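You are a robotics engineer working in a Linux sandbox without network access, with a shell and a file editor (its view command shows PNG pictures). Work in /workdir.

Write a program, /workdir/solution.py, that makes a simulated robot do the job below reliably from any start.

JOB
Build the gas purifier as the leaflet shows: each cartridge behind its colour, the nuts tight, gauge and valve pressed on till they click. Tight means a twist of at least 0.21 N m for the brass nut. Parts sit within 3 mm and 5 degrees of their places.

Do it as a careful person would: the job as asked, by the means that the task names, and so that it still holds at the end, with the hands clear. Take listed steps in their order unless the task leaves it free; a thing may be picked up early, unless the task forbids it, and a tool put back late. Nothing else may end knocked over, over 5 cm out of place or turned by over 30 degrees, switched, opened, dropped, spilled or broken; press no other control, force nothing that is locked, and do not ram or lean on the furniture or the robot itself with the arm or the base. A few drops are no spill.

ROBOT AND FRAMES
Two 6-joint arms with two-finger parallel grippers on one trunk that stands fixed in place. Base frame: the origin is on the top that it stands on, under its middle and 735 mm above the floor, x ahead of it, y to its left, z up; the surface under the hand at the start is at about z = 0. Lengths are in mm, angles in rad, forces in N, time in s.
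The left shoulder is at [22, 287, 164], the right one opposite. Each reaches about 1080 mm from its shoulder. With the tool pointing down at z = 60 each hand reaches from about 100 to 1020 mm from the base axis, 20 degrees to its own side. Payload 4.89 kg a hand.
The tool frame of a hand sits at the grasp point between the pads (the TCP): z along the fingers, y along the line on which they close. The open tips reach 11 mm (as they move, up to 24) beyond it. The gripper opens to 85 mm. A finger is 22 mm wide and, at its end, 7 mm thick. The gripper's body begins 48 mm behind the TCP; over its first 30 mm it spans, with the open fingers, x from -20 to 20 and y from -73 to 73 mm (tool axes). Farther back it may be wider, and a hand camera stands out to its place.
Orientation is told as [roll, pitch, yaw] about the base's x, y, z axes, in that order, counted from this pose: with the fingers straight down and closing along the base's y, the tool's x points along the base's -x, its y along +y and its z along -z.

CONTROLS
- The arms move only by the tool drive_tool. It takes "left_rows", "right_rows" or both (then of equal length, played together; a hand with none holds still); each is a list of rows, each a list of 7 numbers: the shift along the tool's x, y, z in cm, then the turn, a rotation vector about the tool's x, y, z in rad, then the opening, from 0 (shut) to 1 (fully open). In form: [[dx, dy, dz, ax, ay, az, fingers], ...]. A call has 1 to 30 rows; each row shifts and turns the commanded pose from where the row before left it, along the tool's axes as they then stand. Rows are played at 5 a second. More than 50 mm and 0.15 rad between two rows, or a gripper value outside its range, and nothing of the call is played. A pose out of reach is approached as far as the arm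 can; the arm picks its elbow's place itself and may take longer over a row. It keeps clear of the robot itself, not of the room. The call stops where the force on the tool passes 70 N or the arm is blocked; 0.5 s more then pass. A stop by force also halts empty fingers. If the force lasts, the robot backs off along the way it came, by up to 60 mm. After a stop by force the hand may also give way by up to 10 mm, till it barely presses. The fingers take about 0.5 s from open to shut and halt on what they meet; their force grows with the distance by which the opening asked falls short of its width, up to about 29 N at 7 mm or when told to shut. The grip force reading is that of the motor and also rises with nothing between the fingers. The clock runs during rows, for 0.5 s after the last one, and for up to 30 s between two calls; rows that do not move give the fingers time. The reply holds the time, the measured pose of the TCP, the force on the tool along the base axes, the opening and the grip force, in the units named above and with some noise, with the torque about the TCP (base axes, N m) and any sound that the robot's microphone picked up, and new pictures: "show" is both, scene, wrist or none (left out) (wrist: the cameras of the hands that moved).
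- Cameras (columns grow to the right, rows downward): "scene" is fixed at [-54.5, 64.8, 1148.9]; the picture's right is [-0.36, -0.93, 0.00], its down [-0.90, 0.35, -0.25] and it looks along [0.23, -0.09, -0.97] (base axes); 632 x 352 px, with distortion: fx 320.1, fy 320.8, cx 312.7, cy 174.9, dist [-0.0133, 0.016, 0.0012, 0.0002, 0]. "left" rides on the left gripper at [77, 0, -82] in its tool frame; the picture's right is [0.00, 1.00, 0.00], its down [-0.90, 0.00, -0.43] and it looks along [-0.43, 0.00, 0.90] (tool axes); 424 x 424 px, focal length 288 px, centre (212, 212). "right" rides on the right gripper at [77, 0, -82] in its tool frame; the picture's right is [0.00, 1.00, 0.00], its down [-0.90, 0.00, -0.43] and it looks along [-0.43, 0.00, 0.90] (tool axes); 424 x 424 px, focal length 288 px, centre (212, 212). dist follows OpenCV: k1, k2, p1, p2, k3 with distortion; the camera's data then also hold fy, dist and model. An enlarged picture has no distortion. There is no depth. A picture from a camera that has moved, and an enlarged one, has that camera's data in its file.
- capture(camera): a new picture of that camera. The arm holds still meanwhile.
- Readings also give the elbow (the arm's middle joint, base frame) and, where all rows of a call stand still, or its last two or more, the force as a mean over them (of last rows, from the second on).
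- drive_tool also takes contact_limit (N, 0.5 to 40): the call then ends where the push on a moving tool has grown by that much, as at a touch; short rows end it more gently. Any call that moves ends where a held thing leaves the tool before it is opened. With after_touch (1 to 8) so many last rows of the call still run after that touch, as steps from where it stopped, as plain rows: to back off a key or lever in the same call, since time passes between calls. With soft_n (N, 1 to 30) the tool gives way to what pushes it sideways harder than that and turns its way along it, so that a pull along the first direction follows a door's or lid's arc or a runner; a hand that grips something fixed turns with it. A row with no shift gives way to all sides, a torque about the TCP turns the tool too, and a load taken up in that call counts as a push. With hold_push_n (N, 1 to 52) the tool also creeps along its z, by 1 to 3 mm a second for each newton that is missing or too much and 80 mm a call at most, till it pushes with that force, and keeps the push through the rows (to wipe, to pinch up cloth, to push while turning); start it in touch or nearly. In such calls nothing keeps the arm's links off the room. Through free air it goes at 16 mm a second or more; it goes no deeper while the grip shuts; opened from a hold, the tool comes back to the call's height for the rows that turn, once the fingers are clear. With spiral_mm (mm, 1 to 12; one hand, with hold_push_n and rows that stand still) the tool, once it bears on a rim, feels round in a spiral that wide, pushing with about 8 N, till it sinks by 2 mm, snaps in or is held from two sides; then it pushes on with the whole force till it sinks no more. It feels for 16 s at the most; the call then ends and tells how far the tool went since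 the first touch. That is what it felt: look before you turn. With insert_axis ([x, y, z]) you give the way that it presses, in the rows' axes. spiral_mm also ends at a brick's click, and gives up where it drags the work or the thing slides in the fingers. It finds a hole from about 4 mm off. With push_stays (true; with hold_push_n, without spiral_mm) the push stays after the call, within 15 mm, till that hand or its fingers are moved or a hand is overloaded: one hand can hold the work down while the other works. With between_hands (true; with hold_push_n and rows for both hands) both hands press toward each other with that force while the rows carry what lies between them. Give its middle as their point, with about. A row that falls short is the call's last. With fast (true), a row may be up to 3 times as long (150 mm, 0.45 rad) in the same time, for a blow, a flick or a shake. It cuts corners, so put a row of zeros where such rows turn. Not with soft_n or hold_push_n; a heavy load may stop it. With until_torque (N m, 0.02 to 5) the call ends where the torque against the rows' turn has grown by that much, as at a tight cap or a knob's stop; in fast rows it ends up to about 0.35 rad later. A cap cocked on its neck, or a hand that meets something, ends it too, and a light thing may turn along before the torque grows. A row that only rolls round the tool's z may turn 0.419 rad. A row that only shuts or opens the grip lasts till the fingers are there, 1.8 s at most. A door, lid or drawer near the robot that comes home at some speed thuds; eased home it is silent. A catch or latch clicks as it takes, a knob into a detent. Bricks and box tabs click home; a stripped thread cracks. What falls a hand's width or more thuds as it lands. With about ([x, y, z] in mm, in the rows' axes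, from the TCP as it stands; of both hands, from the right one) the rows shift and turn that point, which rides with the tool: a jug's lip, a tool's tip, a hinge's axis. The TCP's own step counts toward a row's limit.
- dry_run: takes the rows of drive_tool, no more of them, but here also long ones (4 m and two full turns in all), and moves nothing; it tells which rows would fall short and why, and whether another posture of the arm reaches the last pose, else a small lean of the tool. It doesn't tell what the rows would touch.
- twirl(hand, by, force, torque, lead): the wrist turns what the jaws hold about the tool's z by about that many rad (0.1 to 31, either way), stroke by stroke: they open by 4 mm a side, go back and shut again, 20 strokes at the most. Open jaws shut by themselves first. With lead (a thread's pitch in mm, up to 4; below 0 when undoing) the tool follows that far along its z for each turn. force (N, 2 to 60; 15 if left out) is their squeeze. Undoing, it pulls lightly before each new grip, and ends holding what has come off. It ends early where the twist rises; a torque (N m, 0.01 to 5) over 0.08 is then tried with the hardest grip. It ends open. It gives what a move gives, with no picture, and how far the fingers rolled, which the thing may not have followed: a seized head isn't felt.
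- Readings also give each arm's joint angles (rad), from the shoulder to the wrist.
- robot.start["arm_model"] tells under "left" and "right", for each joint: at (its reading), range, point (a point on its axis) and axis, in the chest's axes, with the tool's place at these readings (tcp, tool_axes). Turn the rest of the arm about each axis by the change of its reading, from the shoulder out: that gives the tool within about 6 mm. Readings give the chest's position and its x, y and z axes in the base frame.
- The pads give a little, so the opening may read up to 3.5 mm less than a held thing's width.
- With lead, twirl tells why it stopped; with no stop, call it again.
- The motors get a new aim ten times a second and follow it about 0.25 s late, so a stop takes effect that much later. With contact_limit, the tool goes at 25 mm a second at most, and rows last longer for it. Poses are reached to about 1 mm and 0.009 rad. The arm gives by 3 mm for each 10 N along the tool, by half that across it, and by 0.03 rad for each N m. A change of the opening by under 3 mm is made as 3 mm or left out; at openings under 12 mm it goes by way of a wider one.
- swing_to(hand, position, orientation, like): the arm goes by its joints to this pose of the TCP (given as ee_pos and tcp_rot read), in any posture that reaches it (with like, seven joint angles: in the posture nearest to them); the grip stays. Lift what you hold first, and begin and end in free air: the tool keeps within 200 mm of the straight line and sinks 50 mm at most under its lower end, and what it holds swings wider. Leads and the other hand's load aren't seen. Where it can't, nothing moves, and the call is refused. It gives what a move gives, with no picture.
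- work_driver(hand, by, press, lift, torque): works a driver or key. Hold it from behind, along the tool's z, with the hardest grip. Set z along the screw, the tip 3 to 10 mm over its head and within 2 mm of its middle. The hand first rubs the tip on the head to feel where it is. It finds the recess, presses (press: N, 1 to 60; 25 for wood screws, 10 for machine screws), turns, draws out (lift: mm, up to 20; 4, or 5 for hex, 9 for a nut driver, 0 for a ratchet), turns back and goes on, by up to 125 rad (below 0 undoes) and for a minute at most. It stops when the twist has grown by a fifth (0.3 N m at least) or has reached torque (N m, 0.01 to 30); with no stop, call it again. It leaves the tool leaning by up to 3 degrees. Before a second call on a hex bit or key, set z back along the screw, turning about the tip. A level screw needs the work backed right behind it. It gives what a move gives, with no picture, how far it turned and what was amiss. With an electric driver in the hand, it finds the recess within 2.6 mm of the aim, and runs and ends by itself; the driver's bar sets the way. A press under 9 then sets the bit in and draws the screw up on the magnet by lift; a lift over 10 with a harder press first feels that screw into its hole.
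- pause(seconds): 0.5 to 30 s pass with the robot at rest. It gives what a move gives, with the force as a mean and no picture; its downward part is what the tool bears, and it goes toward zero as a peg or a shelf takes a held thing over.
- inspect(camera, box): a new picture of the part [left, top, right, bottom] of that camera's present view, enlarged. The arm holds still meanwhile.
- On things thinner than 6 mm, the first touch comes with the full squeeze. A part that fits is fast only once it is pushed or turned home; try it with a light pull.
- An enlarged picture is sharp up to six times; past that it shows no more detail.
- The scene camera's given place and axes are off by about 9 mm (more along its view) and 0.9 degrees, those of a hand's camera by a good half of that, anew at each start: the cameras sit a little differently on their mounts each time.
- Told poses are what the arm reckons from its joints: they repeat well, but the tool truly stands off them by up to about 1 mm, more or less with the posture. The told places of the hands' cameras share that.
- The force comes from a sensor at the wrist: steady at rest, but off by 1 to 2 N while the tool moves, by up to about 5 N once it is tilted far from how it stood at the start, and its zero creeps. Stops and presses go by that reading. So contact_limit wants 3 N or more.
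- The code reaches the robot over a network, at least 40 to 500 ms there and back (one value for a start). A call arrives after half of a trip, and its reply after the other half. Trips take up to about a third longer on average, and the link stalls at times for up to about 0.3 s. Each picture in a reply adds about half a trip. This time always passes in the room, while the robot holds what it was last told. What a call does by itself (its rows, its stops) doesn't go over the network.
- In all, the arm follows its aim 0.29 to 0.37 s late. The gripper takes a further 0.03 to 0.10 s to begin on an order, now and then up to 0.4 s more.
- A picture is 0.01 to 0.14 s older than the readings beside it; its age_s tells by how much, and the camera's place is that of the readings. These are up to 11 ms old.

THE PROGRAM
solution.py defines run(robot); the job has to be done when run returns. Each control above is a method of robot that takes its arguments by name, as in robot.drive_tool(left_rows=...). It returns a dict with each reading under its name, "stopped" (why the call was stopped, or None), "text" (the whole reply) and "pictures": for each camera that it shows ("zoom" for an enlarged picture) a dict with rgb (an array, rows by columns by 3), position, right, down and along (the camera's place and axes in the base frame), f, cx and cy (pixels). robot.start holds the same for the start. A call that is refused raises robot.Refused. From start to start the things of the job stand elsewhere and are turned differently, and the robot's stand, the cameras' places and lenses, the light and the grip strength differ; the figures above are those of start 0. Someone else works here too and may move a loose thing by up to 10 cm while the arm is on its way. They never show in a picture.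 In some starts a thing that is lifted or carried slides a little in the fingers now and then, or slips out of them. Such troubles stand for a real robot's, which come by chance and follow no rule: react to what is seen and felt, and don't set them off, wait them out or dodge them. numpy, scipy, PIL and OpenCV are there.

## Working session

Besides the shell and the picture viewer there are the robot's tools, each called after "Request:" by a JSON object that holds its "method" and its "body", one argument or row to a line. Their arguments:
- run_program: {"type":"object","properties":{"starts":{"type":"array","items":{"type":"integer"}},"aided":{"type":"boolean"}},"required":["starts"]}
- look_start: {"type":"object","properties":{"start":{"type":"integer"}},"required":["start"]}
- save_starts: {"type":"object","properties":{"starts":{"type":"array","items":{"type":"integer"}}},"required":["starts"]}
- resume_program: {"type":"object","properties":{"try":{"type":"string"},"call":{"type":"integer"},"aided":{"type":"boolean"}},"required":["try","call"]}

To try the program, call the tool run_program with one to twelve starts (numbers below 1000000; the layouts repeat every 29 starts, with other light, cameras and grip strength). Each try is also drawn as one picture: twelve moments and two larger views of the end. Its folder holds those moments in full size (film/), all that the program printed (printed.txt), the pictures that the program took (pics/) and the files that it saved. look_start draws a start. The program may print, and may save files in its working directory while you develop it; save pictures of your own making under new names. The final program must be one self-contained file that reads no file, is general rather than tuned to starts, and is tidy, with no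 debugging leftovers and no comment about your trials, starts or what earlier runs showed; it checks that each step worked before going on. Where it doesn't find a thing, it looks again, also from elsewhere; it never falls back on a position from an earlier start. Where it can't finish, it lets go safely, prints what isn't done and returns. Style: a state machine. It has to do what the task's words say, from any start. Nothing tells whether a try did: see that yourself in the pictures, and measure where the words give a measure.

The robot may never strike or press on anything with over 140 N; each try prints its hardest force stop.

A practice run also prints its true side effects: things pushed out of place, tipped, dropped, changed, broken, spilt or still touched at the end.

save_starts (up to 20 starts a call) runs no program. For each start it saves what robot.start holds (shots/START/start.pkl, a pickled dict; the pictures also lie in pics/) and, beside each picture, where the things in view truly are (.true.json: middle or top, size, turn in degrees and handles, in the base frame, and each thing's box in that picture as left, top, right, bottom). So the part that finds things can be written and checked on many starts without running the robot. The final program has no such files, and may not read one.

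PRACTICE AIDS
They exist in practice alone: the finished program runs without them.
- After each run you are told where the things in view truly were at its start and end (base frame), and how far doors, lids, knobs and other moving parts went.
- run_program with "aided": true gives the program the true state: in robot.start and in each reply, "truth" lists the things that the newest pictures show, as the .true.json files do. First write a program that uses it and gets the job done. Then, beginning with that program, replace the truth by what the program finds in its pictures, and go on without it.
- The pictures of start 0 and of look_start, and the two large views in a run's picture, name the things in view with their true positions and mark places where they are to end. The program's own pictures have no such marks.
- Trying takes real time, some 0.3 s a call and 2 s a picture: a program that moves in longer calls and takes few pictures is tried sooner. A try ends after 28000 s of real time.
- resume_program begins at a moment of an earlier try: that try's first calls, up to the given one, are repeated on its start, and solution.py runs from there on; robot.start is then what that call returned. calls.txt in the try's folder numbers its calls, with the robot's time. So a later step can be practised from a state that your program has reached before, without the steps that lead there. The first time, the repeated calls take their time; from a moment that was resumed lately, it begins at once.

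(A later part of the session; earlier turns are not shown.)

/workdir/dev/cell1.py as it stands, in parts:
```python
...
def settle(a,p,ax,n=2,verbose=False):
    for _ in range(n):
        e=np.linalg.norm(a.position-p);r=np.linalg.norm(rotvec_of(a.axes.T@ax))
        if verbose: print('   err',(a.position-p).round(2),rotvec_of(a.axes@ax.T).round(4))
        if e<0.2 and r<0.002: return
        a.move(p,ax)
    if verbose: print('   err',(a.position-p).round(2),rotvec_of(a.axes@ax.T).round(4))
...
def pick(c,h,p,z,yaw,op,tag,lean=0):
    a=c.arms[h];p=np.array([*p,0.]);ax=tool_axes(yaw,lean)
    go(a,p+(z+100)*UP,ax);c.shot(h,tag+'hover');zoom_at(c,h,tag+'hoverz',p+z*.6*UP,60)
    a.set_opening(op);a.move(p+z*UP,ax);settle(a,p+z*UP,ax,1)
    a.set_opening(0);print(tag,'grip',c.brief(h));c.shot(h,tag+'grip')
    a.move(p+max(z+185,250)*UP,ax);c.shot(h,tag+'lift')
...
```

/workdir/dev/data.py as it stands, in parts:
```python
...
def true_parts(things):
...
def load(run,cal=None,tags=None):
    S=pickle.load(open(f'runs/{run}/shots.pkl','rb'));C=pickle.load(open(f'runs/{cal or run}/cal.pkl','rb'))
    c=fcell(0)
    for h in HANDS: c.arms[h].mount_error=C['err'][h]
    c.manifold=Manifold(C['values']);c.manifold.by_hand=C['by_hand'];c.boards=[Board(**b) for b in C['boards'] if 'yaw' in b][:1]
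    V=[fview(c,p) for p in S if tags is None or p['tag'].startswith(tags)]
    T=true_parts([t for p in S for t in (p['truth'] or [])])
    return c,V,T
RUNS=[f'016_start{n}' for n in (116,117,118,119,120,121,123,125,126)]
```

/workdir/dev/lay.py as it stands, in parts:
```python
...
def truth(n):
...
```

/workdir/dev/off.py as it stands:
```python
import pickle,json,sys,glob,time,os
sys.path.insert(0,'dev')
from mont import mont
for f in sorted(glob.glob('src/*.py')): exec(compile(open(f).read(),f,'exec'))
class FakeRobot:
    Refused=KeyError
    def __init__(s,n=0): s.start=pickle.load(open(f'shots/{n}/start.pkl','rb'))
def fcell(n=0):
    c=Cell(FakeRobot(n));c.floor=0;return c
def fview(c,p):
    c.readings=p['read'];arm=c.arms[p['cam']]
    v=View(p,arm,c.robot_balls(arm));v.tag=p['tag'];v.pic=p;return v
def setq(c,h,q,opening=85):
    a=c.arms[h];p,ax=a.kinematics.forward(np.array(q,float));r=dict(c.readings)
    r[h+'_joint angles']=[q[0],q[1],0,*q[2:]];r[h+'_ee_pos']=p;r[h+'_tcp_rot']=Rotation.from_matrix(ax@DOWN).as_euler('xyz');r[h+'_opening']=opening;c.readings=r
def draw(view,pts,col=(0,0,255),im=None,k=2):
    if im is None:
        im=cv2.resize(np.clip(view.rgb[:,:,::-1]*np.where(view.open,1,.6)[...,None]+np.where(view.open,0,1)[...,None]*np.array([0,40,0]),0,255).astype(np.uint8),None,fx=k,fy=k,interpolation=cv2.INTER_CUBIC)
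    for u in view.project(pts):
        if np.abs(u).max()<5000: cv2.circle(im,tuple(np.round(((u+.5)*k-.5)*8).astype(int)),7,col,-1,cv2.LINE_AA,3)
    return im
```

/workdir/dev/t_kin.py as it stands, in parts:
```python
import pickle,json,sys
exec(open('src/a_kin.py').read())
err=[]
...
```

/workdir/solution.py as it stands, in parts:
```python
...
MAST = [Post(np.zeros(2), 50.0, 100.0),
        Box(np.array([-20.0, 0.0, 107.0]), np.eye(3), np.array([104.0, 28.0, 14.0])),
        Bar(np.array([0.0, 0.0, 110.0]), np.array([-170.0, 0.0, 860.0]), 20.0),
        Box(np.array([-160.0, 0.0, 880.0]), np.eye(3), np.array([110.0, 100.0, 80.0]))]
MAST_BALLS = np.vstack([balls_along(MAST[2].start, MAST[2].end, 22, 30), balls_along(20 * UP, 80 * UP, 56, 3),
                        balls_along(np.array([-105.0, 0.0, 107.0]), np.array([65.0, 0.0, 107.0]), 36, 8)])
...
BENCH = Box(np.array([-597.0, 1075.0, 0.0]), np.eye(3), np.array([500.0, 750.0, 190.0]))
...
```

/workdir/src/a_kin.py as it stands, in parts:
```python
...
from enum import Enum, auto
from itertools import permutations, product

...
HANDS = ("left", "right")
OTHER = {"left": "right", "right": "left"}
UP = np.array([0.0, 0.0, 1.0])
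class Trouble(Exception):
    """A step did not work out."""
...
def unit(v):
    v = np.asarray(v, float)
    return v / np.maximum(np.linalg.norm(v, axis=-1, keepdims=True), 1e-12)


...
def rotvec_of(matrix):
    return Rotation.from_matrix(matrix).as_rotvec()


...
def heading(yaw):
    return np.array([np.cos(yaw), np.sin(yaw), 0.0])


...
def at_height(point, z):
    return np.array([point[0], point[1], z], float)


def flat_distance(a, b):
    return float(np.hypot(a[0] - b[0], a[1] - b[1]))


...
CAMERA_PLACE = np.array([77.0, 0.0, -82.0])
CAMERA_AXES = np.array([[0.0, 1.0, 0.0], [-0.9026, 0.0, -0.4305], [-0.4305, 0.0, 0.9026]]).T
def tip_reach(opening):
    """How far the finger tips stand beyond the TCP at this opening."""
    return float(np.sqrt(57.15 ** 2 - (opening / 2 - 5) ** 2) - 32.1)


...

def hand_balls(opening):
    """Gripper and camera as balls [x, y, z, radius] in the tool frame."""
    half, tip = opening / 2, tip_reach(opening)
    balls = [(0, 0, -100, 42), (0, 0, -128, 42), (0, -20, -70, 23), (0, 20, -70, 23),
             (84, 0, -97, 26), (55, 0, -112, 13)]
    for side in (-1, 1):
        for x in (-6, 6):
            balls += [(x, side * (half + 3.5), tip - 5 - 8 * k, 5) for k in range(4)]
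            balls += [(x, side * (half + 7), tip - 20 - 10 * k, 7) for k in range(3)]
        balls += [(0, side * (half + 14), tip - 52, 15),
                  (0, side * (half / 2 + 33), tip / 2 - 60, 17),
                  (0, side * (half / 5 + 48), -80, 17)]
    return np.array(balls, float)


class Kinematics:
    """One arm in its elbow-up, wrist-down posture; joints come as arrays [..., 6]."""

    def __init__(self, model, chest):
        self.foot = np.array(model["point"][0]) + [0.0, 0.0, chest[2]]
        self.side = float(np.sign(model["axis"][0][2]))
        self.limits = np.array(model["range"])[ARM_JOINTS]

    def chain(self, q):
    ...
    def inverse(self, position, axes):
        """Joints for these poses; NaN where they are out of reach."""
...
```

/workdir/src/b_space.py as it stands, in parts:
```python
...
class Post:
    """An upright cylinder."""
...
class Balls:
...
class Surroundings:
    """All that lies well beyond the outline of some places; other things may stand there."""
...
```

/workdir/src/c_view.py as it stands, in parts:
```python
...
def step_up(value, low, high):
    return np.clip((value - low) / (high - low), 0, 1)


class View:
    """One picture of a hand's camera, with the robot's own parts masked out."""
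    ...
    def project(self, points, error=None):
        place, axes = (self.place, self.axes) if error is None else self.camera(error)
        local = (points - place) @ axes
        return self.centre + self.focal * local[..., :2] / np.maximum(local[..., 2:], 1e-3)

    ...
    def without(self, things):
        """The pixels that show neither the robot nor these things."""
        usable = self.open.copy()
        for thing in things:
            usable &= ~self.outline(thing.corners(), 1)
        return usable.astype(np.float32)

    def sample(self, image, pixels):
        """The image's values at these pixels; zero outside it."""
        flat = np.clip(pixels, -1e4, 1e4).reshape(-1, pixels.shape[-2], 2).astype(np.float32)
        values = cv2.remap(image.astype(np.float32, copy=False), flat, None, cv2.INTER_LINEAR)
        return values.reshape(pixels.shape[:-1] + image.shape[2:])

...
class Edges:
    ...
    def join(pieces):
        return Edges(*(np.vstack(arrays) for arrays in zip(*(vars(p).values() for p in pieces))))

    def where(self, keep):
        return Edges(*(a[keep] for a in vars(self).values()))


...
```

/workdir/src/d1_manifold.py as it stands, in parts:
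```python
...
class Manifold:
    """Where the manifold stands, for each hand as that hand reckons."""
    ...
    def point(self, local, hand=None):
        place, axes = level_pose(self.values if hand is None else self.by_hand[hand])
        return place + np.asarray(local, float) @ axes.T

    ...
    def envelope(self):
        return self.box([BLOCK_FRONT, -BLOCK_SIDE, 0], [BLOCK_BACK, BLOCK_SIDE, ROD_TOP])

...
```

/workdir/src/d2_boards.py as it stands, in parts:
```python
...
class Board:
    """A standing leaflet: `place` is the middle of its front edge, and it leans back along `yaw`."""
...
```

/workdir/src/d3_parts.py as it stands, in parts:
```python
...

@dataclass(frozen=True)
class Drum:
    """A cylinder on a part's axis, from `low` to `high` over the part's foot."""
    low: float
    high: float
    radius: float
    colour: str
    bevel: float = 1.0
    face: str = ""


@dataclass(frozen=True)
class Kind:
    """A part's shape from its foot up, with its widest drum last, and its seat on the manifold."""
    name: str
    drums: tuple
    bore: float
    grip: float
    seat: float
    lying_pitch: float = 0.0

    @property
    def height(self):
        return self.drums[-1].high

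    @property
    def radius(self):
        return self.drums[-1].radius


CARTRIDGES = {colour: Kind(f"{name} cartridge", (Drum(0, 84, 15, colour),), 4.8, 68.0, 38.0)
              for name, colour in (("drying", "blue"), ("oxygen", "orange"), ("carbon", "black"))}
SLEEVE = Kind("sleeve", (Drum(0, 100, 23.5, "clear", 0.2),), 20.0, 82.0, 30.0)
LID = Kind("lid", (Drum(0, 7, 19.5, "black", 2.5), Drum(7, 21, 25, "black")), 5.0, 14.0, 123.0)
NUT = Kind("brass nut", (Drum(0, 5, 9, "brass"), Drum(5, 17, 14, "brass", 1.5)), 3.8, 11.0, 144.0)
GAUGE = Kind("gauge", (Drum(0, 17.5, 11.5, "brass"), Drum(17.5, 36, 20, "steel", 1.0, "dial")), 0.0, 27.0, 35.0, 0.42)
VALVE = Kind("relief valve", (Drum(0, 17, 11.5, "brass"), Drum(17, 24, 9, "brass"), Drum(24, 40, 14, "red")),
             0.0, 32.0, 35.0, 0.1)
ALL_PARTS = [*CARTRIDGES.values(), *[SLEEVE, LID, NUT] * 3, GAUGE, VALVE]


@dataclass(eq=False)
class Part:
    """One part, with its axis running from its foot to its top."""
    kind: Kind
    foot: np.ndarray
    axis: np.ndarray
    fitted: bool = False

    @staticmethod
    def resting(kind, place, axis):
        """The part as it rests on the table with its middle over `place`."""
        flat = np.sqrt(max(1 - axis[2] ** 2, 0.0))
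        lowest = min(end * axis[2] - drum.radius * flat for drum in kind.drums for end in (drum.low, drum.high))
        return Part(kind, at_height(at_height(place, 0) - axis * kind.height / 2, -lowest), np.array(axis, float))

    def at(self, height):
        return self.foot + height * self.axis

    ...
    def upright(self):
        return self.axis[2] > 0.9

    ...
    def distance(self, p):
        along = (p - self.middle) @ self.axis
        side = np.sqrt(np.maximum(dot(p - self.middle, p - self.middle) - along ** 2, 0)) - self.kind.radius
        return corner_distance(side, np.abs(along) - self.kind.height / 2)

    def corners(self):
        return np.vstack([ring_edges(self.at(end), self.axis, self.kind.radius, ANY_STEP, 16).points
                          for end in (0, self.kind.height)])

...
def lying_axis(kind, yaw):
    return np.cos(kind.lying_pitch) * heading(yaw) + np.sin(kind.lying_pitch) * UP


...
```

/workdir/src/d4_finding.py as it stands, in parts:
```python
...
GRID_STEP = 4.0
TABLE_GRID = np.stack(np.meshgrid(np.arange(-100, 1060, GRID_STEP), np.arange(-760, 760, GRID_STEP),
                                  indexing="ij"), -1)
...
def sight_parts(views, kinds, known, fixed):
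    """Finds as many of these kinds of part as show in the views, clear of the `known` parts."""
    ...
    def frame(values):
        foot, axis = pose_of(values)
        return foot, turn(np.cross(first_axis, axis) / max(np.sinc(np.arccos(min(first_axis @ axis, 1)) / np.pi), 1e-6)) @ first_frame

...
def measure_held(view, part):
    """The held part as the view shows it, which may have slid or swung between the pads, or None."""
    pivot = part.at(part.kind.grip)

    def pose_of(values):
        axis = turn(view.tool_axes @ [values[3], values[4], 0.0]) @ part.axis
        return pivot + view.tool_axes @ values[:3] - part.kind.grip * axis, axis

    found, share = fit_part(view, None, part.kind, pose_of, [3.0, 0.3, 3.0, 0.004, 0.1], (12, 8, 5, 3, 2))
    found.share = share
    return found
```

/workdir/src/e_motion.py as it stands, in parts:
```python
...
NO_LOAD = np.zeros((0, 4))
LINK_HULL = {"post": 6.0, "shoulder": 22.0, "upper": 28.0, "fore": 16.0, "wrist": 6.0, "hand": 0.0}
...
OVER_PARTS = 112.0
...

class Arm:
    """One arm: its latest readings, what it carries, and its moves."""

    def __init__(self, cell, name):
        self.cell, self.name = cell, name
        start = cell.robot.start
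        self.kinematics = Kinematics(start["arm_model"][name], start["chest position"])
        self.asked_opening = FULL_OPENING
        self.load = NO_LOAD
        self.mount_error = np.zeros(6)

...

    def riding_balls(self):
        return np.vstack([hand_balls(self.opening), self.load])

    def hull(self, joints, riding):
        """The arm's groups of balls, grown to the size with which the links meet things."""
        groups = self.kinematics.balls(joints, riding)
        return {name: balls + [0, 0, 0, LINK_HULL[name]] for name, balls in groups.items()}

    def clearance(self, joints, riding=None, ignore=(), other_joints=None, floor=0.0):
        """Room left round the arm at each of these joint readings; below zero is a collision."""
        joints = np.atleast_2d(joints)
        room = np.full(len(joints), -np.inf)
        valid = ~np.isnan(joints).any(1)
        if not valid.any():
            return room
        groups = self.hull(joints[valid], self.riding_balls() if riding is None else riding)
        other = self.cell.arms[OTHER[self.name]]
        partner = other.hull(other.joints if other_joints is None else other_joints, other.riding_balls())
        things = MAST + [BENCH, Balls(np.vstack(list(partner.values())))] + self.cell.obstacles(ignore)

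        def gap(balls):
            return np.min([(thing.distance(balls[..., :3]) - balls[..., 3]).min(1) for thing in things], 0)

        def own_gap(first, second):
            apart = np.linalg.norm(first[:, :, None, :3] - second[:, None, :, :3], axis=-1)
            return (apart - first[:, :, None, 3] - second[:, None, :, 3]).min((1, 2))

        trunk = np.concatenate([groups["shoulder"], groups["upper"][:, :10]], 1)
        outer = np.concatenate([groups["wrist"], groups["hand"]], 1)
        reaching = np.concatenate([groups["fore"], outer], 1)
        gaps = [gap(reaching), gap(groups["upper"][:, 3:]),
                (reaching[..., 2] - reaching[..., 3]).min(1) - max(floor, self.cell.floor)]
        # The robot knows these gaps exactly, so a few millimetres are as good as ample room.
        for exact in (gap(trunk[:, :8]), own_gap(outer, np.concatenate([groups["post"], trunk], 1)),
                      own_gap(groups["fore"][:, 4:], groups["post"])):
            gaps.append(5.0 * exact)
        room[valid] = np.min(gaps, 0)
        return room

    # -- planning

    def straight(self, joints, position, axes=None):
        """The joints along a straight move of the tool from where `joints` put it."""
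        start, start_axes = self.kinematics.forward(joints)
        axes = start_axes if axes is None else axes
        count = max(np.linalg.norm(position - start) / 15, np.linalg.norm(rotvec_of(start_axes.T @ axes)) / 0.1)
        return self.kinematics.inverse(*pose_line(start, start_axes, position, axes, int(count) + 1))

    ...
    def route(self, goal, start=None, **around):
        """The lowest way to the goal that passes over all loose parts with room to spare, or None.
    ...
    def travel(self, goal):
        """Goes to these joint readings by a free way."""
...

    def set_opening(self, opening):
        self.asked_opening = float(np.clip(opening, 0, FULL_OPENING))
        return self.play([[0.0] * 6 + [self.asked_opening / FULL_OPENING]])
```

```bash
cd /workdir && cat > dev/sub.py <<'E'
def sub(f,*pairs):
    s=open(f).read()
    for old,new in pairs:
        assert s.count(old)==1,(f,old,s.count(old))
        s=s.replace(old,new)
    open(f,'w').write(s)
def between(f,a,b,new):
    s=open(f).read();assert s.count(a)==1,(f,a,s.count(a));i=s.index(a);j=s.index(b,i+1) if b else len(s)
    open(f,'w').write(s[:i]+new+s[j:])
E
python3 - <<'E'
exec(open('dev/sub.py').read())
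f='src/e_motion.py'
sub(f,('''        self.load = NO_LOAD
''','''        self.held = None
'''))
between(f,'    def riding_balls(self):','    # -- planning','''    def riding_balls(self):
        return riding_balls(self.opening, self.held)

    def hull(self, joints, riding):
        """The arm's groups of balls, grown to the size with which the links meet things."""
        groups = self.kinematics.balls(joints, riding)
        return {name: balls + [0, 0, 0, LINK_HULL[name]] for name, balls in groups.items()}

    def clearance(self, joints, riding=None, ignore=(), other_joints=None, floor=0.0):
        """Room left round the arm at each of these joint readings; below zero is a collision.

        With no `floor`, the fingers and what they hold may come down to the table."""
        joints, riding = np.atleast_2d(joints), self.riding_balls() if riding is None else riding
        room = np.full(len(joints), -np.inf)
        valid = ~np.isnan(joints).any(1)
        if not valid.any():
            return room
        groups = self.hull(joints[valid], riding)
        other = self.cell.arms[OTHER[self.name]]
        partner = other.hull(other.joints if other_joints is None else other_joints, other.riding_balls())
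        things = MAST + [BENCH, Balls(np.vstack(list(partner.values())))] + self.cell.obstacles(ignore)

        def gap(balls):
            return np.min([(thing.distance(balls[..., :3]) - balls[..., 3]).min(1) for thing in things], 0)

        def own_gap(first, second):
            apart = np.linalg.norm(first[:, :, None, :3] - second[:, None, :, :3], axis=-1)
            return (apart - first[:, :, None, 3] - second[:, None, :, 3]).min((1, 2))

        trunk = np.concatenate([groups["shoulder"], groups["upper"][:, :10]], 1)
        outer = np.concatenate([groups["wrist"], groups["hand"]], 1)
        low = np.concatenate([groups["fore"], groups["wrist"],
                              groups["hand"][:, :BULKY_BALLS if floor is None else None]], 1)
        gaps = [gap(np.concatenate([groups["upper"][:, 3:], groups["fore"], outer], 1)),
                (low[..., 2] - low[..., 3]).min(1) - max(floor or 0.0, self.cell.floor)]
        # The robot knows these gaps exactly, so a few millimetres are as good as ample room.
        for exact in (gap(trunk[:, :8]), own_gap(outer, np.concatenate([groups["post"], trunk], 1)),
                      own_gap(groups["fore"][:, 4:], groups["post"])):
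            gaps.append(5.0 * exact)
        room[valid] = np.min(gaps, 0)
        return room

''')
sub(f,('''class Arm:
    """One arm: its latest readings, what it carries, and its moves."""
''','''def riding_balls(opening, held=None):
    """The hand, and the part that it holds, as balls in the tool frame."""
    return np.vstack([hand_balls(opening), NO_LOAD if held is None else held.balls()])


class Arm:
    """One arm: its latest readings, the part that it holds (in the tool frame), and its moves."""
'''),('''    def set_opening(self, opening):''','''    def settle(self, position, axes, point=np.zeros(3)):
        """Moves to a pose and corrects it until this point of the tool frame is on its mark."""
        for _ in range(4):
            self.go(position, axes)
            miss = np.linalg.norm(self.position + self.axes @ point - position - axes @ point)
            if miss < 0.6 and np.linalg.norm(rotvec_of(axes.T @ self.axes)) < 0.012:
                return

    def go(self, position, axes=None):
        """A straight move through free air."""
        stopped = self.move(position, axes, 30.0)["stopped"]
        if stopped or np.linalg.norm(self.position - position) > 5:
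            raise Trouble(f"the {self.name} arm did not reach its aim: {stopped or 'it fell short'}")

    def feel(self, position, limit):
        """A slow straight move that ends at a touch; tells whether there was one."""
        return bool(self.move(position, step=5.0, contact_limit=limit)["stopped"])

    def set_opening(self, opening):'''))
between('src/a_kin.py','def hand_balls(opening):','class Kinematics','''BULKY_BALLS = 12


def hand_balls(opening):
    """Gripper and camera as balls [x, y, z, radius] in the tool frame, the bulky ones first."""
    half, tip = opening / 2, tip_reach(opening)
    balls = [(0, 0, -100, 42), (0, 0, -128, 42), (84, 0, -97, 26), (55, 0, -112, 13)]
    for side in (-1, 1):
        balls += [(0, side * 20, -70, 23), (0, side * (half + 14), tip - 52, 15),
                  (0, side * (half / 2 + 33), tip / 2 - 60, 17), (0, side * (half / 5 + 48), -80, 17)]
    for side, x in product((-1, 1), (-6, 6)):
        balls += [(x, side * (half + 3.5), tip - 5 - 8 * k, 5) for k in range(4)]
        balls += [(x, side * (half + 7), tip - 20 - 10 * k, 7) for k in range(3)]
    return np.array(balls, float)


''')
f='src/d3_parts.py'
between(f,'@dataclass(frozen=True)\nclass Kind','@dataclass(eq=False)\nclass Part','''@dataclass(frozen=True)
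class Kind:
    """A part's shape from its foot up, with its widest drum last, and the height of its foot when fitted."""
    name: str
    drums: tuple
    bore: float
    seat: float
    lying_pitch: float = 0.0

    @property
    def height(self):
        return self.drums[-1].high

    @property
    def radius(self):
        return self.drums[-1].radius

    @property
    def band(self):
        """The stretch of its length by which it is gripped."""
        return np.linspace(max(self.drums[-1].low, self.height - 30), self.height, 15)

    @property
    def opening(self):
        return 2 * self.radius + 22


CARTRIDGES = {colour: Kind(f"{name} cartridge", (Drum(0, 84, 15, colour),), 4.9, 38.0)
              for name, colour in zip(("drying", "oxygen", "carbon"), LABEL_COLOURS)}
SLEEVE = Kind("sleeve", (Drum(0, 100, 23.5, "clear", 0.2),), 20.0, 30.0)
LID = Kind("lid", (Drum(0, 7, 19.5, "black", 2.5), Drum(7, 21, 25, "black")), 5.0, 123.0)
NUT = Kind("brass nut", (Drum(0, 5, 9, "brass"), Drum(5, 17, 14, "brass", 1.5)), 4.4, 144.0)
GAUGE = Kind("gauge", (Drum(0, 17.5, 11.5, "brass"), Drum(17.5, 36, 20, "steel", 1.0, "dial")), 0.0, 35.0, 0.42)
VALVE = Kind("relief valve", (Drum(0, 17, 11.5, "brass"), Drum(17, 24, 9, "brass"), Drum(24, 40, 14, "red")),
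             0.0, 35.0, 0.1)
ALL_PARTS = [*CARTRIDGES.values(), *[SLEEVE, LID, NUT] * 3, GAUGE, VALVE]


''')
sub(f,('''    @property
    def middle(self):''','''    def out_of(self, place, axes):
        """The part, given in the frame with this place and these axes, in the base frame."""
        return Part(self.kind, place + axes @ self.foot, axes @ self.axis)

    def into(self, place, axes):
        return Part(self.kind, (self.foot - place) @ axes, self.axis @ axes)

    @property
    def middle(self):'''),('''    fitted: bool = False
''',''))
sub('src/d4_finding.py',('pivot = part.at(part.kind.grip)','grip = part.kind.band.mean()\n    pivot = part.at(grip)'),('part.kind.grip * axis','grip * axis'))
E
cat > src/f_cell.py <<'E'


# ---------------------------------------------------------------- the work cell

PICTURE_SIZE, FOCAL = 424, 288.0
OVER_LEAFLETS = 280.0


def high_pose(inward, lean=0.0):
    """Joints that hold the hand high over the table, with the arm turned `inward`."""
    return np.array([inward, 0.0, 1.05, 1.05 + lean, np.pi / 2, 0.0])


def parked(inward):
    """Joints that hold the whole arm up and out of the other one's way."""
    return np.array([inward, 0.0, 0.5, 0.5, np.pi / 2, 0.0])


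class Cell:
    """The robot and what is known of the things round it."""

    def __init__(self, robot):
        self.robot, self.readings = robot, robot.start
        self.arms = {hand: Arm(self, hand) for hand in HANDS}
        self.floor = OVER_LEAFLETS
        self.manifold, self.boards, self.loose, self.fitted = None, [], [], []
        self.work_places, self.surroundings = [arm.kinematics.foot for arm in self.arms.values()], None
        self.bare_table = None
        self.random = np.random.default_rng(1)

    def call(self, control, **arguments):
        try:
            reply = getattr(self.robot, control)(**arguments)
        except self.robot.Refused as refusal:
            raise Trouble(f"{control} was refused: {refusal}") from refusal
        if "left_ee_pos" in reply:
            self.readings = reply
        return reply

    def fixed(self):
        return self.boards + ([] if self.manifold is None else self.manifold.solids) + self.fitted

    def obstacles(self, ignore=()):
        things = self.fixed() + self.loose + ([] if self.surroundings is None else [self.surroundings])
        return [thing for thing in things if thing not in ignore]

    def widen_work_area(self, places):
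        self.work_places += list(places)
        self.surroundings = Surroundings(self.work_places)

    def map_bare_table(self, views):
        """Notes, for each place on the table, how far it is from anything that is not bare table."""
        ground = np.concatenate([TABLE_GRID, np.zeros(TABLE_GRID.shape[:2] + (1,))], -1)
        bare, seen = 0.0, 0.3
        for view in views:
            pixels = view.project(ground)
            usable = view.sample(view.without(self.fixed() + self.loose), pixels)
            bare, seen = bare + usable * view.sample(view.colour("table"), pixels), seen + usable
        known = np.any([part.distance(ground) < 25 for part in self.loose] + [bare > 0.6 * seen], 0)
        self.bare_table = GRID_STEP * ndimage.distance_transform_edt(known)

    # -- looking

    def look(self, arm, points=None):
        """A new view from this hand, enlarged round `points` if they are given."""
        if points is None:
            picture = self.call("capture", camera=arm.name)["pictures"][arm.name]
        else:
            local = ((points - arm.position) @ arm.axes - CAMERA_PLACE) @ CAMERA_AXES
            pixels = np.clip(PICTURE_SIZE / 2 + FOCAL * local[:, :2] / np.maximum(local[:, 2:], 20), 0, PICTURE_SIZE)
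            half = int(np.clip(np.ptp(pixels, axis=0).max() / 2 + 24, 36, PICTURE_SIZE / 2))
            x, y = np.clip((pixels.min(0) + pixels.max(0)) / 2, half, PICTURE_SIZE - half).astype(int).tolist()
            picture = self.call("inspect", camera=arm.name, box=[x - half, y - half, x + half, y + half])
            picture = picture["pictures"]["zoom"]
        return View(picture, arm, self.robot_balls(arm))

    def robot_balls(self, arm):
        """All of the robot that may show in this hand's pictures."""
        own, other = (a.kinematics.balls(a.joints, hand_balls(a.opening)) for a in (arm, self.arms[OTHER[arm.name]]))
        fingers = own.pop("hand") + [0, 0, 0, 1.0]
        return np.vstack([fingers, np.vstack([*own.values(), *other.values(), MAST_BALLS]) + [0, 0, 0, 7.0]])

    def vantages(self, arm, target, distances, earlier, front=None):
        """Joints from which the camera has a free sight of `target`, the least like the earlier views first.

        With `front`, the camera is on that side of the target."""
        count, draw = 500, self.random.uniform
        axes = np.array([tool_axes(*pair) for pair in zip(draw(-np.pi, np.pi, count), draw(-0.8, 0.6, count))])
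        aims = unit(np.column_stack([draw(-0.15, 0.15, count), draw(-0.3, 0.0, count), np.ones(count)]))
        sights = np.einsum("nij,nj->ni", axes, aims @ CAMERA_AXES.T)
        ranges = draw(*distances, count)
        cameras = target - ranges[:, None] * sights
        joints = arm.kinematics.inverse(cameras - axes @ CAMERA_PLACE, axes)
        if front is not None:
            joints[sights @ front > -0.45] = np.nan
        free = arm.clearance(joints, floor=OVER_PARTS) > 15
        joints, axes, sights, ranges = joints[free], axes[free], sights[free], ranges[free]
        if not len(joints):
            return joints
        steps = np.linspace(20, 260, 25)
        lines = target - steps[:, None] * sights[:, None]
        own, other = arm.kinematics.balls(joints, NO_LOAD), self.arms[OTHER[arm.name]]
        links = np.concatenate([own["post"], own["shoulder"], own["upper"]], 1)
        things = [thing for thing in self.fixed() + self.loose + MAST if thing.distance(target) > 0]
        things.append(Balls(np.vstack(list(other.kinematics.balls(other.joints, NO_LOAD).values()))))
        gaps = np.minimum(np.min([thing.distance(lines) for thing in things], 0) + 15,
                          (np.linalg.norm(lines[:, :, None] - links[:, None, :, :3], axis=-1)
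                           - links[:, None, :, 3]).min(2))
        novelty = np.ones(len(joints))
        for view in earlier:
            if view.arm is arm:
                novelty = np.minimum(novelty, np.linalg.norm(sights - unit(target - view.place), axis=1)
                                     + 0.3 * np.linalg.norm(axes[..., 1] - view.tool_axes[:, 1], axis=1)
                                     + np.maximum(np.linalg.norm(target - view.place) - distances[1], 0) / 300)
        merit = (novelty + 0.04 * np.minimum(gaps.min(1), 25) - ranges / 1000
                 - 0.03 * np.abs(joints - arm.joints).max(1))
        order = np.argsort(-merit)
        return joints[order[gaps.min(1)[order] > 15]]

    def go_to_see(self, arm, target, distances, earlier, front=None):
        """Brings the hand's camera to a new place from which `target` shows; False if there is none."""
        self.park(self.arms[OTHER[arm.name]])
        for joints in self.vantages(arm, target, distances, earlier, front)[:3]:
            if arm.route(joints) is not None:
                arm.travel(joints)
                return True
        return False

    def parkings(self, arm):
        """The parked postures that the arm can get to, the nearest first."""
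        now = arm.joints[0]
        for inward in [now] + [angle for angle in (0.55, 0.0, -0.55, 0.3, -0.3) if abs(angle - now) > 0.1]:
            if np.abs(arm.joints - parked(inward)).max() < 0.05 or arm.route(parked(inward)) is not None:
                yield parked(inward)

    def park(self, arm, joints=None):
        joints = next(self.parkings(arm), None) if joints is None else joints
        if joints is None:
            raise Trouble(f"the {arm.name} arm cannot get out of the way")
        if np.abs(arm.joints - joints).max() > 0.05:
            arm.travel(joints)
E
cat > src/g_plan.py <<'E'


# ---------------------------------------------------------------- planning the handling

PAD_HALF_WIDTH, PAD_LENGTH, OVER_TABLE = 11.0, 37.0, 2.5
AMPLE_ROOM, SCANT_ROOM = 10.0, 2.5
HOVER_MORE, OVER_PIN = 55.0, 25.0
ALL_YAWS = np.arange(24) * np.pi / 12
LEAN_LIMITS = (-1.25, 0.8)


@dataclass(eq=False)
class Seat:
    """A place on the manifold for one part: on the rod or port at `spot`."""
    kind: Kind
    spot: tuple
    done: bool = False


@dataclass
class Stance:
    """A pose of the tool at a part's place, and the straight way out of it."""
    position: np.ndarray
    axes: np.ndarray
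    way: np.ndarray
    clear: float
    far: float
    room: float

    def backed(self, distance):
        return self.position + distance * self.way


@dataclass
class Plan:
    """How one arm takes a part to its seat or, with no seat, to a better place on the table."""
    arm: Arm
    parking: np.ndarray
    part: Part
    hold: Part
    pick: Stance
    place: Stance
    seat: Seat = None

    @property
    def room(self):
        return min(self.pick.room, self.place.room)


def finger_tips(opening):
    return np.array([[x, 0.0, tip_reach(opening)] for x in (-PAD_HALF_WIDTH, PAD_HALF_WIDTH)])


def hold_for(part, axes, leans):
    """The part in the tool frame, as much on the pads as the table allows at each of these leans."""
    kind, tips = part.kind, finger_tips(2 * part.kind.radius)
    hold = Part(kind, -kind.band.mean() * (part.axis @ axes), part.axis @ axes)
    shifts = np.array([[x, 0.0, z] for x in np.arange(-14, 14.5) for z in np.arange(-5, 40, 0.5)])
    band = hold.foot + kind.band[:, None] * hold.axis + shifts[:, None]
    depth = np.minimum(PAD_HALF_WIDTH - np.abs(band[..., 0]),
                       PAD_LENGTH / 2 - np.abs(band[..., 2] - tips[0, 2] + PAD_LENGTH / 2))
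    on_pads = step_up(depth, 0.0, 1.5).mean(1)
    for lean in leans:
        up = tool_axes(0.0, lean)[2]
        on_pads *= (tips @ up).min() - (hold.corners() @ up).min() - shifts @ up >= OVER_TABLE
    best = np.argmax(on_pads - 0.006 * np.abs(shifts[:, 0]) + 0.001 * shifts[:, 2])
    hold.foot = hold.foot + shifts[best]
    return hold if on_pads[best] > 0.45 else None


def best_of(plans):
    """The first plan with ample room, or else the roomiest, or None."""
    best = None
    for plan in plans:
        if best is None or plan.room > best.room:
            best = plan
        if best.room >= AMPLE_ROOM:
            break
    return best


class Planner:
    """Finds grasps and ways for the cell as it stands now."""

    def __init__(self, cell, shunned):
        self.cell, self.shunned = cell, shunned
        self.known_parkings, self.known_fits = {}, {}

    def crews(self):
        """Each arm with each parked posture of the other."""
        for hand in ("right", "left"):
            if hand not in self.known_parkings:
                self.known_parkings[hand] = list(self.cell.parkings(self.cell.arms[OTHER[hand]]))
            for parking in self.known_parkings[hand]:
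                yield self.cell.arms[hand], parking

    def stances(self, arm, parking, hold, poses, ignore, lift=None):
        """The stances that put the held part's foot as in `poses` (foot, tool axes), the best first."""
        options = []
        for foot, axes in poses:
            position = foot - axes @ hold.foot
            for way in [UP] + ([-axes[:, 2]] if lift is None and axes[2, 2] > -0.99 else []):
                clear = (hold.corners() @ (way @ axes)).max() - (finger_tips(30) @ (way @ axes)).min() + 12
                options.append(Stance(position, axes, way, clear, max(lift or 0.0, clear + HOVER_MORE), 0.0))
        shares = np.linspace(0, 1, 5)
        joints = arm.kinematics.inverse(np.array([[s.backed(share * s.far) for share in shares] for s in options]),
                                        np.array([[s.axes] * len(shares) for s in options]))
        joints[np.ptp(joints[..., 5], axis=1) > 2] = np.nan
        joints[np.isnan(joints).any((1, 2))] = np.nan
        riding = riding_balls(hold.kind.opening, None if lift else hold)
        rooms = arm.clearance(joints.reshape(-1, 6), riding, ignore, parking, None).reshape(len(options), -1).min(1)
        for option, room in zip(options, rooms):
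            option.room = room
            if any(hand == arm.name and np.linalg.norm(option.position - position) < 30
                   and np.abs(option.axes - axes).max() < 0.3 for hand, position, axes in self.shunned):
                option.room = min(room, SCANT_ROOM + 0.5)
        rooms = np.array([option.room for option in options])
        merit = np.minimum(rooms, 25) - np.nan_to_num(np.abs(joints[:, 0, 5] - arm.joints[5]) + np.abs(joints[:, 0, 5]))
        return [options[k] for k in np.argsort(-merit) if rooms[k] >= SCANT_ROOM]

    def stack_at(self, seat):
        """The seat's rod or port and the parts that are on it."""
        pin = self.cell.manifold.pins[seat.spot]
        return [pin] + [part for part in self.cell.fitted if flat_distance(part.foot, pin.place) < 10]

    def fit_stances(self, arm, parking, hold, lean, seat):
        key = (arm.name, parking[0], lean, seat)
        if key not in self.known_fits:
            foot = self.cell.manifold.point([*seat.spot, seat.kind.seat], arm.name)
            stack = self.stack_at(seat)
            self.known_fits[key] = self.stances(arm, parking, hold, [(foot, tool_axes(yaw, lean)) for yaw in ALL_YAWS],
                                                stack, stack[0].top - seat.kind.seat + OVER_PIN)
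        return self.known_fits[key]

    def has_ways(self, plan):
        """Whether the arm can get to the part, and on with it."""
        arm = plan.arm
        hover, over = (arm.kinematics.inverse(s.backed(s.far), s.axes) for s in (plan.pick, plan.place))
        return (arm.route(hover, riding=riding_balls(plan.part.kind.opening), other_joints=plan.parking) is not None
                and arm.route(over, hover, riding=riding_balls(2 * plan.part.kind.radius, plan.hold),
                              ignore=[plan.part], other_joints=plan.parking) is not None)

    def fits(self, part, seat):
        """Plans that take the part straight to its seat. What is screwed or pressed is held upright."""
        if not part.upright:
            return
        for lean in (0.0,) if part.kind in (NUT, GAUGE, VALVE) else (0.0, -0.25, 0.25, -0.5, 0.5):
            hold = hold_for(part, tool_axes(0.0, lean), [lean])
            for arm, parking in self.crews() if hold else ():
                places = self.fit_stances(arm, parking, hold, lean, seat)
                poses = [(part.foot, tool_axes(yaw, lean)) for yaw in ALL_YAWS]
                picks = self.stances(arm, parking, hold, poses, [part]) if places else []
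                plans = (Plan(arm, parking, part, hold, *pair, seat) for pair in zip(picks[:3], places * 3))
                yield from islice(filter(self.has_ways, plans), 1)

    def free_spots(self, part):
        """Places on the bare table that are well clear of everything, the handiest first."""
        spots = np.concatenate([TABLE_GRID, np.full(TABLE_GRID.shape[:2] + (1,), 15.0)], -1)[::5, ::5]
        inside = ConvexHull(np.array(self.cell.work_places)[:, :2]).equations
        bases = [Post(arm.kinematics.foot, 190.0, 100.0) for arm in self.cell.arms.values()]
        gaps = np.min([thing.distance(spots) for thing in self.cell.obstacles([part]) + MAST + bases], 0)
        gaps = np.minimum(gaps, self.cell.bare_table[::5, ::5] + 25) - part.kind.radius
        free = (gaps > 45) & ((spots[..., :2] @ inside[:, :2].T + inside[:, 2]).max(-1) < 30)
        cost = np.linalg.norm(spots - part.middle, axis=-1) - 4 * np.minimum(gaps, 90)
        chosen = []
        for spot in spots[free][np.argsort(cost[free])]:
            if all(flat_distance(spot, other) > 55 for other in chosen):
                chosen.append(spot)
        return chosen

    def handy_spots(self, part, seat):
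        """The free spots from which the part, once upright, can be taken straight to its seat."""
        spots, handy = self.free_spots(part)[:40], set()
        hold = hold_for(Part.resting(part.kind, np.zeros(3), UP), tool_axes(0.0), [0.0])
        poses = [(at_height(spot, 0), tool_axes(yaw)) for spot in spots for yaw in ALL_YAWS[1::6]]
        for hand in HANDS if spots else ():
            arm, parking = next((crew for crew in self.crews() if crew[0].name == hand), (None, None))
            if arm and self.fit_stances(arm, parking, hold, 0.0, seat):
                stances = [s for s in self.stances(arm, parking, hold, poses, [part]) if s.room >= 1.5 * AMPLE_ROOM]
                handy |= {k for k, spot in enumerate(spots) for s in stances if flat_distance(s.position, spot) < 20}
        return [spots[k] for k in sorted(handy)]

    @staticmethod
    def turns(part):
        """Ways to take the part up and set it down: tool yaws, the lean at first and the lean at last."""
        if part.upright:
            return [(ALL_YAWS, lean, lean) for lean in (0.0, -0.25, 0.25, -0.5, 0.5, -0.75, -1.0)]
        if part.lying:
            yaw, rise = np.arctan2(part.axis[1], part.axis[0]), np.arccos(part.axis[2])
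            swings = [([yaw], rise), ([yaw + np.pi], -rise)]
        else:
            yaw, swings = None, [(ALL_YAWS, np.pi / 2), (ALL_YAWS, -np.pi / 2)]
        turns = [(yaws, *(lean, lean - abs(swing))[::-int(np.sign(swing))])
                 for lean in (0.55, 0.4, 0.7) for yaws, swing in swings]
        return turns + ([([yaw, yaw + np.pi], lean, lean) for lean in (0.0, -0.4, 0.4)] if part.lying else [])

    def moves(self, part, spots):
        """Plans that set the part down on one of the spots, nearer to upright if that can be done."""
        for yaws, lean, last_lean in self.turns(part) if spots else ():
            hold = hold_for(part, tool_axes(yaws[0], lean), [lean, last_lean])
            for arm, parking in self.crews() if hold else ():
                poses = [(part.foot, tool_axes(yaw, lean)) for yaw in yaws
                         if np.allclose(tool_axes(yaw, lean) @ hold.axis, part.axis, atol=0.05)]
                picks = self.stances(arm, parking, hold, poses, [part])
                for first in range(0, len(spots) if picks else 0, 5):
                    poses = [(Part.resting(part.kind, spot, axes @ hold.axis).foot, axes)
                             for spot in spots[first:first + 5]
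                             for axes in (tool_axes(yaw, last_lean) for yaw in ALL_YAWS[::2])]
                    places = [s for s in self.stances(arm, parking, hold, poses, [part]) if s.way is UP]
                    plans = (Plan(arm, parking, part, hold, *pair) for pair in zip(picks * 3, places[:3]))
                    plan = next(filter(self.has_ways, plans), None)
                    if plan:
                        yield plan
                        if plan.place.room >= AMPLE_ROOM:
                            break

    def next_plan(self, seats):
        """The best next move toward filling one of these seats, or None."""
        pairs = [(part, seat) for seat in seats for part in self.cell.loose if part.kind is seat.kind]
        first_seats = list({part: seat for part, seat in reversed(pairs)}.items())
        plan = best_of(plan for pair in first_seats for plan in self.fits(*pair))
        if plan is None or plan.room < AMPLE_ROOM:
            move = best_of(move for pair in first_seats for move in self.moves(pair[0], self.handy_spots(*pair)))
            if move and (plan is None or move.room > plan.room + 4):
                return move
        return plan or best_of(move for part, _ in first_seats for move in self.moves_aside(part))

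    def moves_aside(self, wanted):
        """Plans that take a neighbour away from a part that is hemmed in."""
        for part in sorted(self.cell.loose, key=lambda other: flat_distance(other.middle, wanted.middle)):
            if part is not wanted and flat_distance(part.middle, wanted.middle) < 130:
                yield from self.moves(part, [spot for spot in self.free_spots(part)
                                             if flat_distance(spot, wanted.middle) > 170])
E
sed -i 's/^from itertools import permutations, product/from itertools import islice, permutations, product/' src/a_kin.py
cat > dev/t_plan.py <<'E'
exec(open('dev/data.py').read())
from lay import truth
EXTRA={8:[(LID,169,-552),(NUT,122,-290)],1:[(CARTRIDGES['blue'],198,338)]}
MY={}
def world(n):
    c=fcell(n);T=truth(n);c.loose=true_parts(T)
    for k,p in enumerate(c.loose):
        if p.t.get('tilt'): c.loose[k]=Part.resting(p.kind,p.middle,lying_axis(p.kind,np.radians(p.t['yaw']+YO)))
    for k,x,y in EXTRA.get(n,[]): c.loose.append(Part.resting(k,np.array([x,y,0.]),UP))
    L=[t for t in T if t['name']=='purifier leaflet'][0];yaw=np.radians(L['yaw']+90)
    c.boards=[Board(at_height(L['centre'],0)-96*heading(yaw),yaw,214)]
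    c.manifold=Manifold([477,197,2.356] if n==23 else [304,MAN[n],0])
    c.widen_work_area([p.middle for p in c.loose]+list(c.manifold.envelope().corners()))
    c.bare_table=np.where(TABLE_GRID[...,0]>-20,200.,0)
    for h in HANDS:
        a=c.arms[h];setq(c,h,parked(min(a.joints[0],.55) if h=='left' else 0.))
    return c
YO=float(os.environ.get('YO',0))
MAN=pickle.load(open('dev/man.pkl','rb')) if os.path.exists('dev/man.pkl') else {}
def steps():
    return [[Seat(CARTRIDGES[k],s) for k,s in zip(LABEL_COLOURS,RODS)]]+[[Seat(k,s) for s in RODS] for k in(SLEEVE,LID,NUT)]+[[Seat(GAUGE,GAUGE_PORT),Seat(VALVE,RELIEF_PORT)]]
def lean_of(ax): 
    y=ax[:,1];return np.arcsin(np.clip(ax[:,2]@np.array([y[1],-y[0],0]),-1,1))
if __name__=='__main__':
  for n in [int(a) for a in sys.argv[1:]] or range(29):
    c=world(n);out=[];t0=time.time()
    for st in steps():
        for it in range(12):
            todo=[s for s in st if not s.done and any(p.kind is s.kind for p in c.loose)]
            if not todo: break
            t=time.time();pl=Planner(c,[]).next_plan(todo)
            if pl is None:
                out.append('NONE'+str([(p.kind.name[:4],p.middle.round().tolist()[:2]) for p in c.loose if p.kind in [s.kind for s in todo]]))
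                c.loose=[p for p in c.loose if p.kind not in [s.kind for s in todo]];break
            c.loose.remove(pl.part);new=pl.hold.out_of(pl.place.position,pl.place.axes)
            (c.fitted if pl.seat else c.loose).append(new)
            if pl.seat: pl.seat.done=True
            setq(c,OTHER[pl.arm.name],pl.parking);setq(c,pl.arm.name,pl.arm.kinematics.inverse(pl.place.backed(pl.place.far),pl.place.axes))
            l1,l2=lean_of(pl.pick.axes),lean_of(pl.place.axes)
            if not pl.seat or abs(l1)>.01 or pl.room<10 or pl.arm.name=='left' or time.time()-t>6:
                out.append(f"{pl.part.kind.name[:4]}({pl.part.middle[0]:.0f},{pl.part.middle[1]:.0f}){pl.arm.name[0].upper()} {l1:.2f}"+('' if pl.seat else f">{l2:.2f}({new.middle[0]:.0f},{new.middle[1]:.0f})")+f" r{pl.pick.room:.0f}/{pl.place.room:.0f}"+(f" {time.time()-t:.0f}s" if time.time()-t>6 else ''))
        else: out.append('LOOP')
    print(n,f'{time.time()-t0:.0f}s','; '.join(out),flush=True)
E
cat > /tmp/t.py <<'E'
exec(open('dev/data.py').read())
from lay import truth
M={}
for n in range(29):
    T=truth(n);y=None
    for t in T:
        if t['name']=='pellet case': y=t['centre'][1]+400
        if t['name']=='wafer case': y=t['centre'][1]+520
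    M[n]=y
print(M)
for r in RUNS:
    c,V,T=load(r);n=int(r[-3:])%29;print(n,M[n],c.manifold.values.round(),end=' ')
    for p in T:
        if p.t.get('tilt'):
            f=sight_parts([v for v in V if v.tag[0]=='o'],[VALVE],[],c.fixed())[0];print(p.t['yaw'],np.degrees(np.arctan2(f.axis[1],f.axis[0])),end='')
    print()
pickle.dump(M,open('dev/man.pkl','wb'))
E
python3 /tmp/t.py
```

```text
{0: -120.0, 1: None, 2: -70.0, 3: -20.0, 4: None, 5: None, 6: 30.0, 7: -70.0, 8: -120.0, 9: -120.0, 10: None, 11: 30.0, 12: None, 13: -70.0, 14: -70.0, 15: None, 16: None, 17: None, 18: None, 19: None, 20: None, 21: 130.0, 22: -120.0, 23: None, 24: None, 25: -70.0, 26: None, 27: -70.0, 28: -120.0}
0 -120.0 [ 304. -120.   -0.] -75.0 112.5
1 None [304.  30.   0.] 92.0 -90.00000000000001
2 -70.0 [304. -70.  -0.] 
3 -20.0 [304. -20.  -0.] 
4 None [ 304. -120.   -0.] 
5 None [304. -70.  -0.] 
7 -70.0 [304. -70.   0.] 45.0 -135.0
9 -120.0 [ 304. -120.   -0.] 163.0 -22.50000000000004
10 None [305. -71.  -0.] 
```

```bash
cd /workdir && cat > /tmp/t.py <<'E'
exec(open('dev/data.py').read())
from lay import truth
M=pickle.load(open('dev/man.pkl','rb'));M.update({1:30,4:-120,5:-70,10:-70})
for n in range(29):
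    if M[n] is None and n!=23:
        P=true_parts(truth(n));g=[p for p in P if p.kind is GAUGE][0].middle[1]
        opts=[(min(min(b.distance(at_height(p.middle,10)) for b in Manifold([304,y,0]).block)-p.kind.radius for p in P),y) for y in(-170,-120,-70,-20,30,80,130)]
        M[n]=max(opts)[1];print(n,[(round(a),y) for a,y in opts if a>-5])
pickle.dump(M,open('dev/man.pkl','wb'))
E
python3 /tmp/t.py; sed -i "s/os.environ.get('YO',0)/os.environ.get('YO',180)/" dev/t_plan.py; export OMP_NUM_THREADS=1; (timeout 500 python3 dev/t_plan.py 0 1 2 3 4 5 6 > /tmp/a.txt 2>&1 & timeout 500 python3 dev/t_plan.py 7 8 9 10 11 12 13 > /tmp/b.txt 2>&1; wait); cat /tmp/a.txt /tmp/b.txt
```

```text
12 [(6, -70), (6, -20), (-2, 30)]
15 [(18, -70)]
16 [(21, -70), (24, -20), (3, 30)]
17 [(12, -20)]
18 [(-4, -120), (13, -70)]
19 [(12, -70), (12, -20)]
20 [(4, 30), (4, 80)]
24 []
26 [(12, -20), (1, 30)]
0 189s carb(182,70)R -0.50 r26/36; dryi(266,184)R -0.50 r10/36; oxyg(121,237)L 0.50>0.50(480,200) r18/38 6s; slee(516,293)R -0.25 r33/28; slee(77,89)L -0.75>-0.75(400,120) r15/24 8s; lid(277,-545)R -0.25 r42/27; lid(49,-283)R -1.00>-1.00(300,-560) r14/28 6s; bras(219,-415)R -0.50>-0.50(320,-560) r33/41; bras(237,-331)R -0.25>-0.25(420,-500) r43/44; bras(144,-283)R -0.50>-0.50(420,-440) r14/41; reli(296,-439)R 0.40>0.40(400,-480) r46/46; reli(400,-480)R 0.55>-0.92(360,-520) r31/39; reli(360,-520)R 0.00>0.00(360,-520) r62/62 15s; reli(360,-520)R 0.00>0.00(360,-520) r62/62 16s; reli(360,-520)R 0.00>0.00(360,-520) r62/62 15s; reli(360,-520)R 0.00>0.00(360,-520) r62/62 16s; reli(360,-520)R 0.00>0.00(360,-520) r62/62 16s; reli(360,-520)R 0.00>0.00(360,-520) r62/62 15s; reli(360,-520)R 0.00>0.00(360,-520) r62/62 15s; reli(360,-520)R 0.00>0.00(360,-520) r62/62 15s; reli(360,-520)R 0.00>0.00(360,-520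) r62/62 16s; LOOP
1 45s oxyg(333,501)L -0.50 r30/17 9s; dryi(198,338)L 0.25 r19/27 8s; carb(353,241)L 0.00>0.00(420,60) r50/31 6s; slee(170,199)L -0.50 r26/25; slee(525,332)L -0.50 r31/19; lid(142,-157)R -0.50 r27/33; lid(264,-376)R -0.25 r30/33; lid(127,-64)R -0.50 r22/34; gaug(334,-194)R 0.00>0.00(420,-100) r28/42; bras(270,-184)R 0.00>0.00(420,60) r22/31; NONE[('bras', [301.0, -277.0]), ('bras', [156.0, -294.0]), ('bras', [420.0, 60.0])]; NONE[('reli', [461.0, -259.0]), ('gaug', [420.0, -100.0])]
7 218s dryi(357,244)L -0.50 r26/36 10s; oxyg(225,259)L -0.25>-0.25(420,20) r29/25 13s; slee(164,90)L -0.50>-0.50(340,280) r21/39 11s; NONE[('carb', [255.0, 84.0])]; slee(340,280)L -0.50 r39/25; slee(412,168)R -0.25 r19/28; slee(185,-126)R -0.50 r5/33 6s; lid(394,-192)R -0.25 r20/26; lid(304,-352)R -0.25 r25/29; lid(314,-439)R -0.25 r37/31; bras(171,-262)R -0.50>-0.50(320,-380) r23/29; bras(238,-344)R -0.25>-0.25(420,-200) r43/25; gaug(361,-274)R 0.00>0.00(400,-420) r25/32; gaug(400,-420)R -0.25>-0.25(400,120) r31/27; NONE[('bras', [149.0, -313.0]), ('bras', [320.0, -380.0]), ('bras', [420.0, -200.0])]; reli(472,-359)R 0.55>-0.92(360,-320) r38/44; reli(360,-320)R 0.00>0.00(360,-320) r62/62 13s; reli(360,-320)R 0.00>0.00(360,-320) r62/62 14s; reli(360,-320)R 0.00>0.00(360,-320) r62/62 14s; reli(360,-320)R 0.00>0.00(360,-320) r62/62 14s; reli(360,-320)R 0.00>0.00(360,-320) r62/62 12s; reli(360,-320)R 0.00>0.00(360,-320) r62/62 14s; reli(360,-320)R 0.00>0.00(360,-320) r62/62 14s; reli(360,-320)R 0.00>0.00(360,-320) r62/62 13s; reli(360,-320)R 0.00>0.00(360,-320) r62/62 14s; reli(360,-320)R 0.00>0.00(360,-320) r62/62 15s; reli(360,-320)R 0.00>0.00(360,-320) r62/62 14s; LOOP
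8 144s carb(172,4)R -0.50 r21/36; oxyg(228,268)L -0.50>-0.50(420,-40) r29/40 18s; dryi(268,171)L -0.50>-0.50(420,-40) r43/40 12s; slee(343,70)R -0.25 r18/33 8s; slee(113,93)R -1.00>-1.00(460,-380) r16/32 22s; NONE[('slee', [269.0, 350.0])]; lid(169,-552)R -0.50 r33/28; lid(135,-72)R -0.50 r31/34; bras(122,-290)R -0.75>-0.75(480,-360) r27/26 11s; bras(252,-345)R -0.25>-0.25(320,-340) r41/34; gaug(420,-267)R 0.00>0.00(440,-320) r44/57 6s; gaug(440,-320)R 0.00>0.00(440,-320) r57/57; gaug(440,-320)R 0.00>0.00(440,-320) r57/57; gaug(440,-320)R 0.00>0.00(440,-320) r57/57; gaug(440,-320)R 0.00>0.00(440,-320) r57/57; gaug(440,-320)R 0.00>0.00(440,-320) r57/57; gaug(440,-320)R 0.00>0.00(440,-320) r57/57; gaug(440,-320)R 0.00>0.00(440,-320) r57/57; gaug(440,-320)R 0.00>0.00(440,-320) r57/57; gaug(440,-320)R 0.00>0.00(440,-320) r57/57; gaug(440,-320)R 0.00>0.00(440,-320) r57/57; gaug(440,-320)R 0.00>0.00(440,-320) r57/57; LOOP
```

```bash
cd /workdir && cat > /tmp/t.py <<'E'
__name__='x';sys=__import__('sys');exec(open('dev/t_plan.py').read())
c=world(0);P=Planner(c,[]);st=steps()
for part,seat in ((c.loose[[p.kind for p in c.loose].index(CARTRIDGES['black'])],st[0][2]),([p for p in c.loose if p.kind is NUT][0],st[3][0])):
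  hold=hold_for(part,tool_axes(0.),[0.]);print(part.foot,hold.foot,hold.axis)
  for arm,parking in P.crews():
    pl=P.fit_stances(arm,parking,hold,0.,seat);pk=P.stances(arm,parking,hold,[(part.foot,tool_axes(y)) for y in ALL_YAWS],[part])
    print(arm.name,parking[0],[round(s.room) for s in pl[:5]],[round(s.room) for s in pk[:5]],pl and pk and P.has_ways(Plan(arm,parking,part,hold,pk[0],pl[0],seat)))
E
python3 /tmp/t.py
```

```text
[182.  70.   0.] [ 0.   0.  76.5] [ 0.  0. -1.]
right 0.283 [24, 24, 24, 24, 24] [] []
right 0.55 [24, 24, 24, 24, 24] [] []
right 0.0 [24, 24, 24, 24, 24] [] []
left 0.0 [] [] []
left 0.55 [] [] []
left -0.55 [] [] []
left 0.3 [] [] []
left -0.3 [] [] []
[ 144. -283.    0.] [ 0.   0.  27.5] [ 0.  0. -1.]
right 0.283 [28, 28, 28, 28, 28] [] []
right 0.55 [28, 28, 28, 28, 28] [] []
right 0.0 [28, 28, 28, 28, 28] [] []
left 0.0 [] [] []
left 0.55 [] [] []
left -0.55 [] [] []
left 0.3 [] [] []
left -0.3 [] [] []
```

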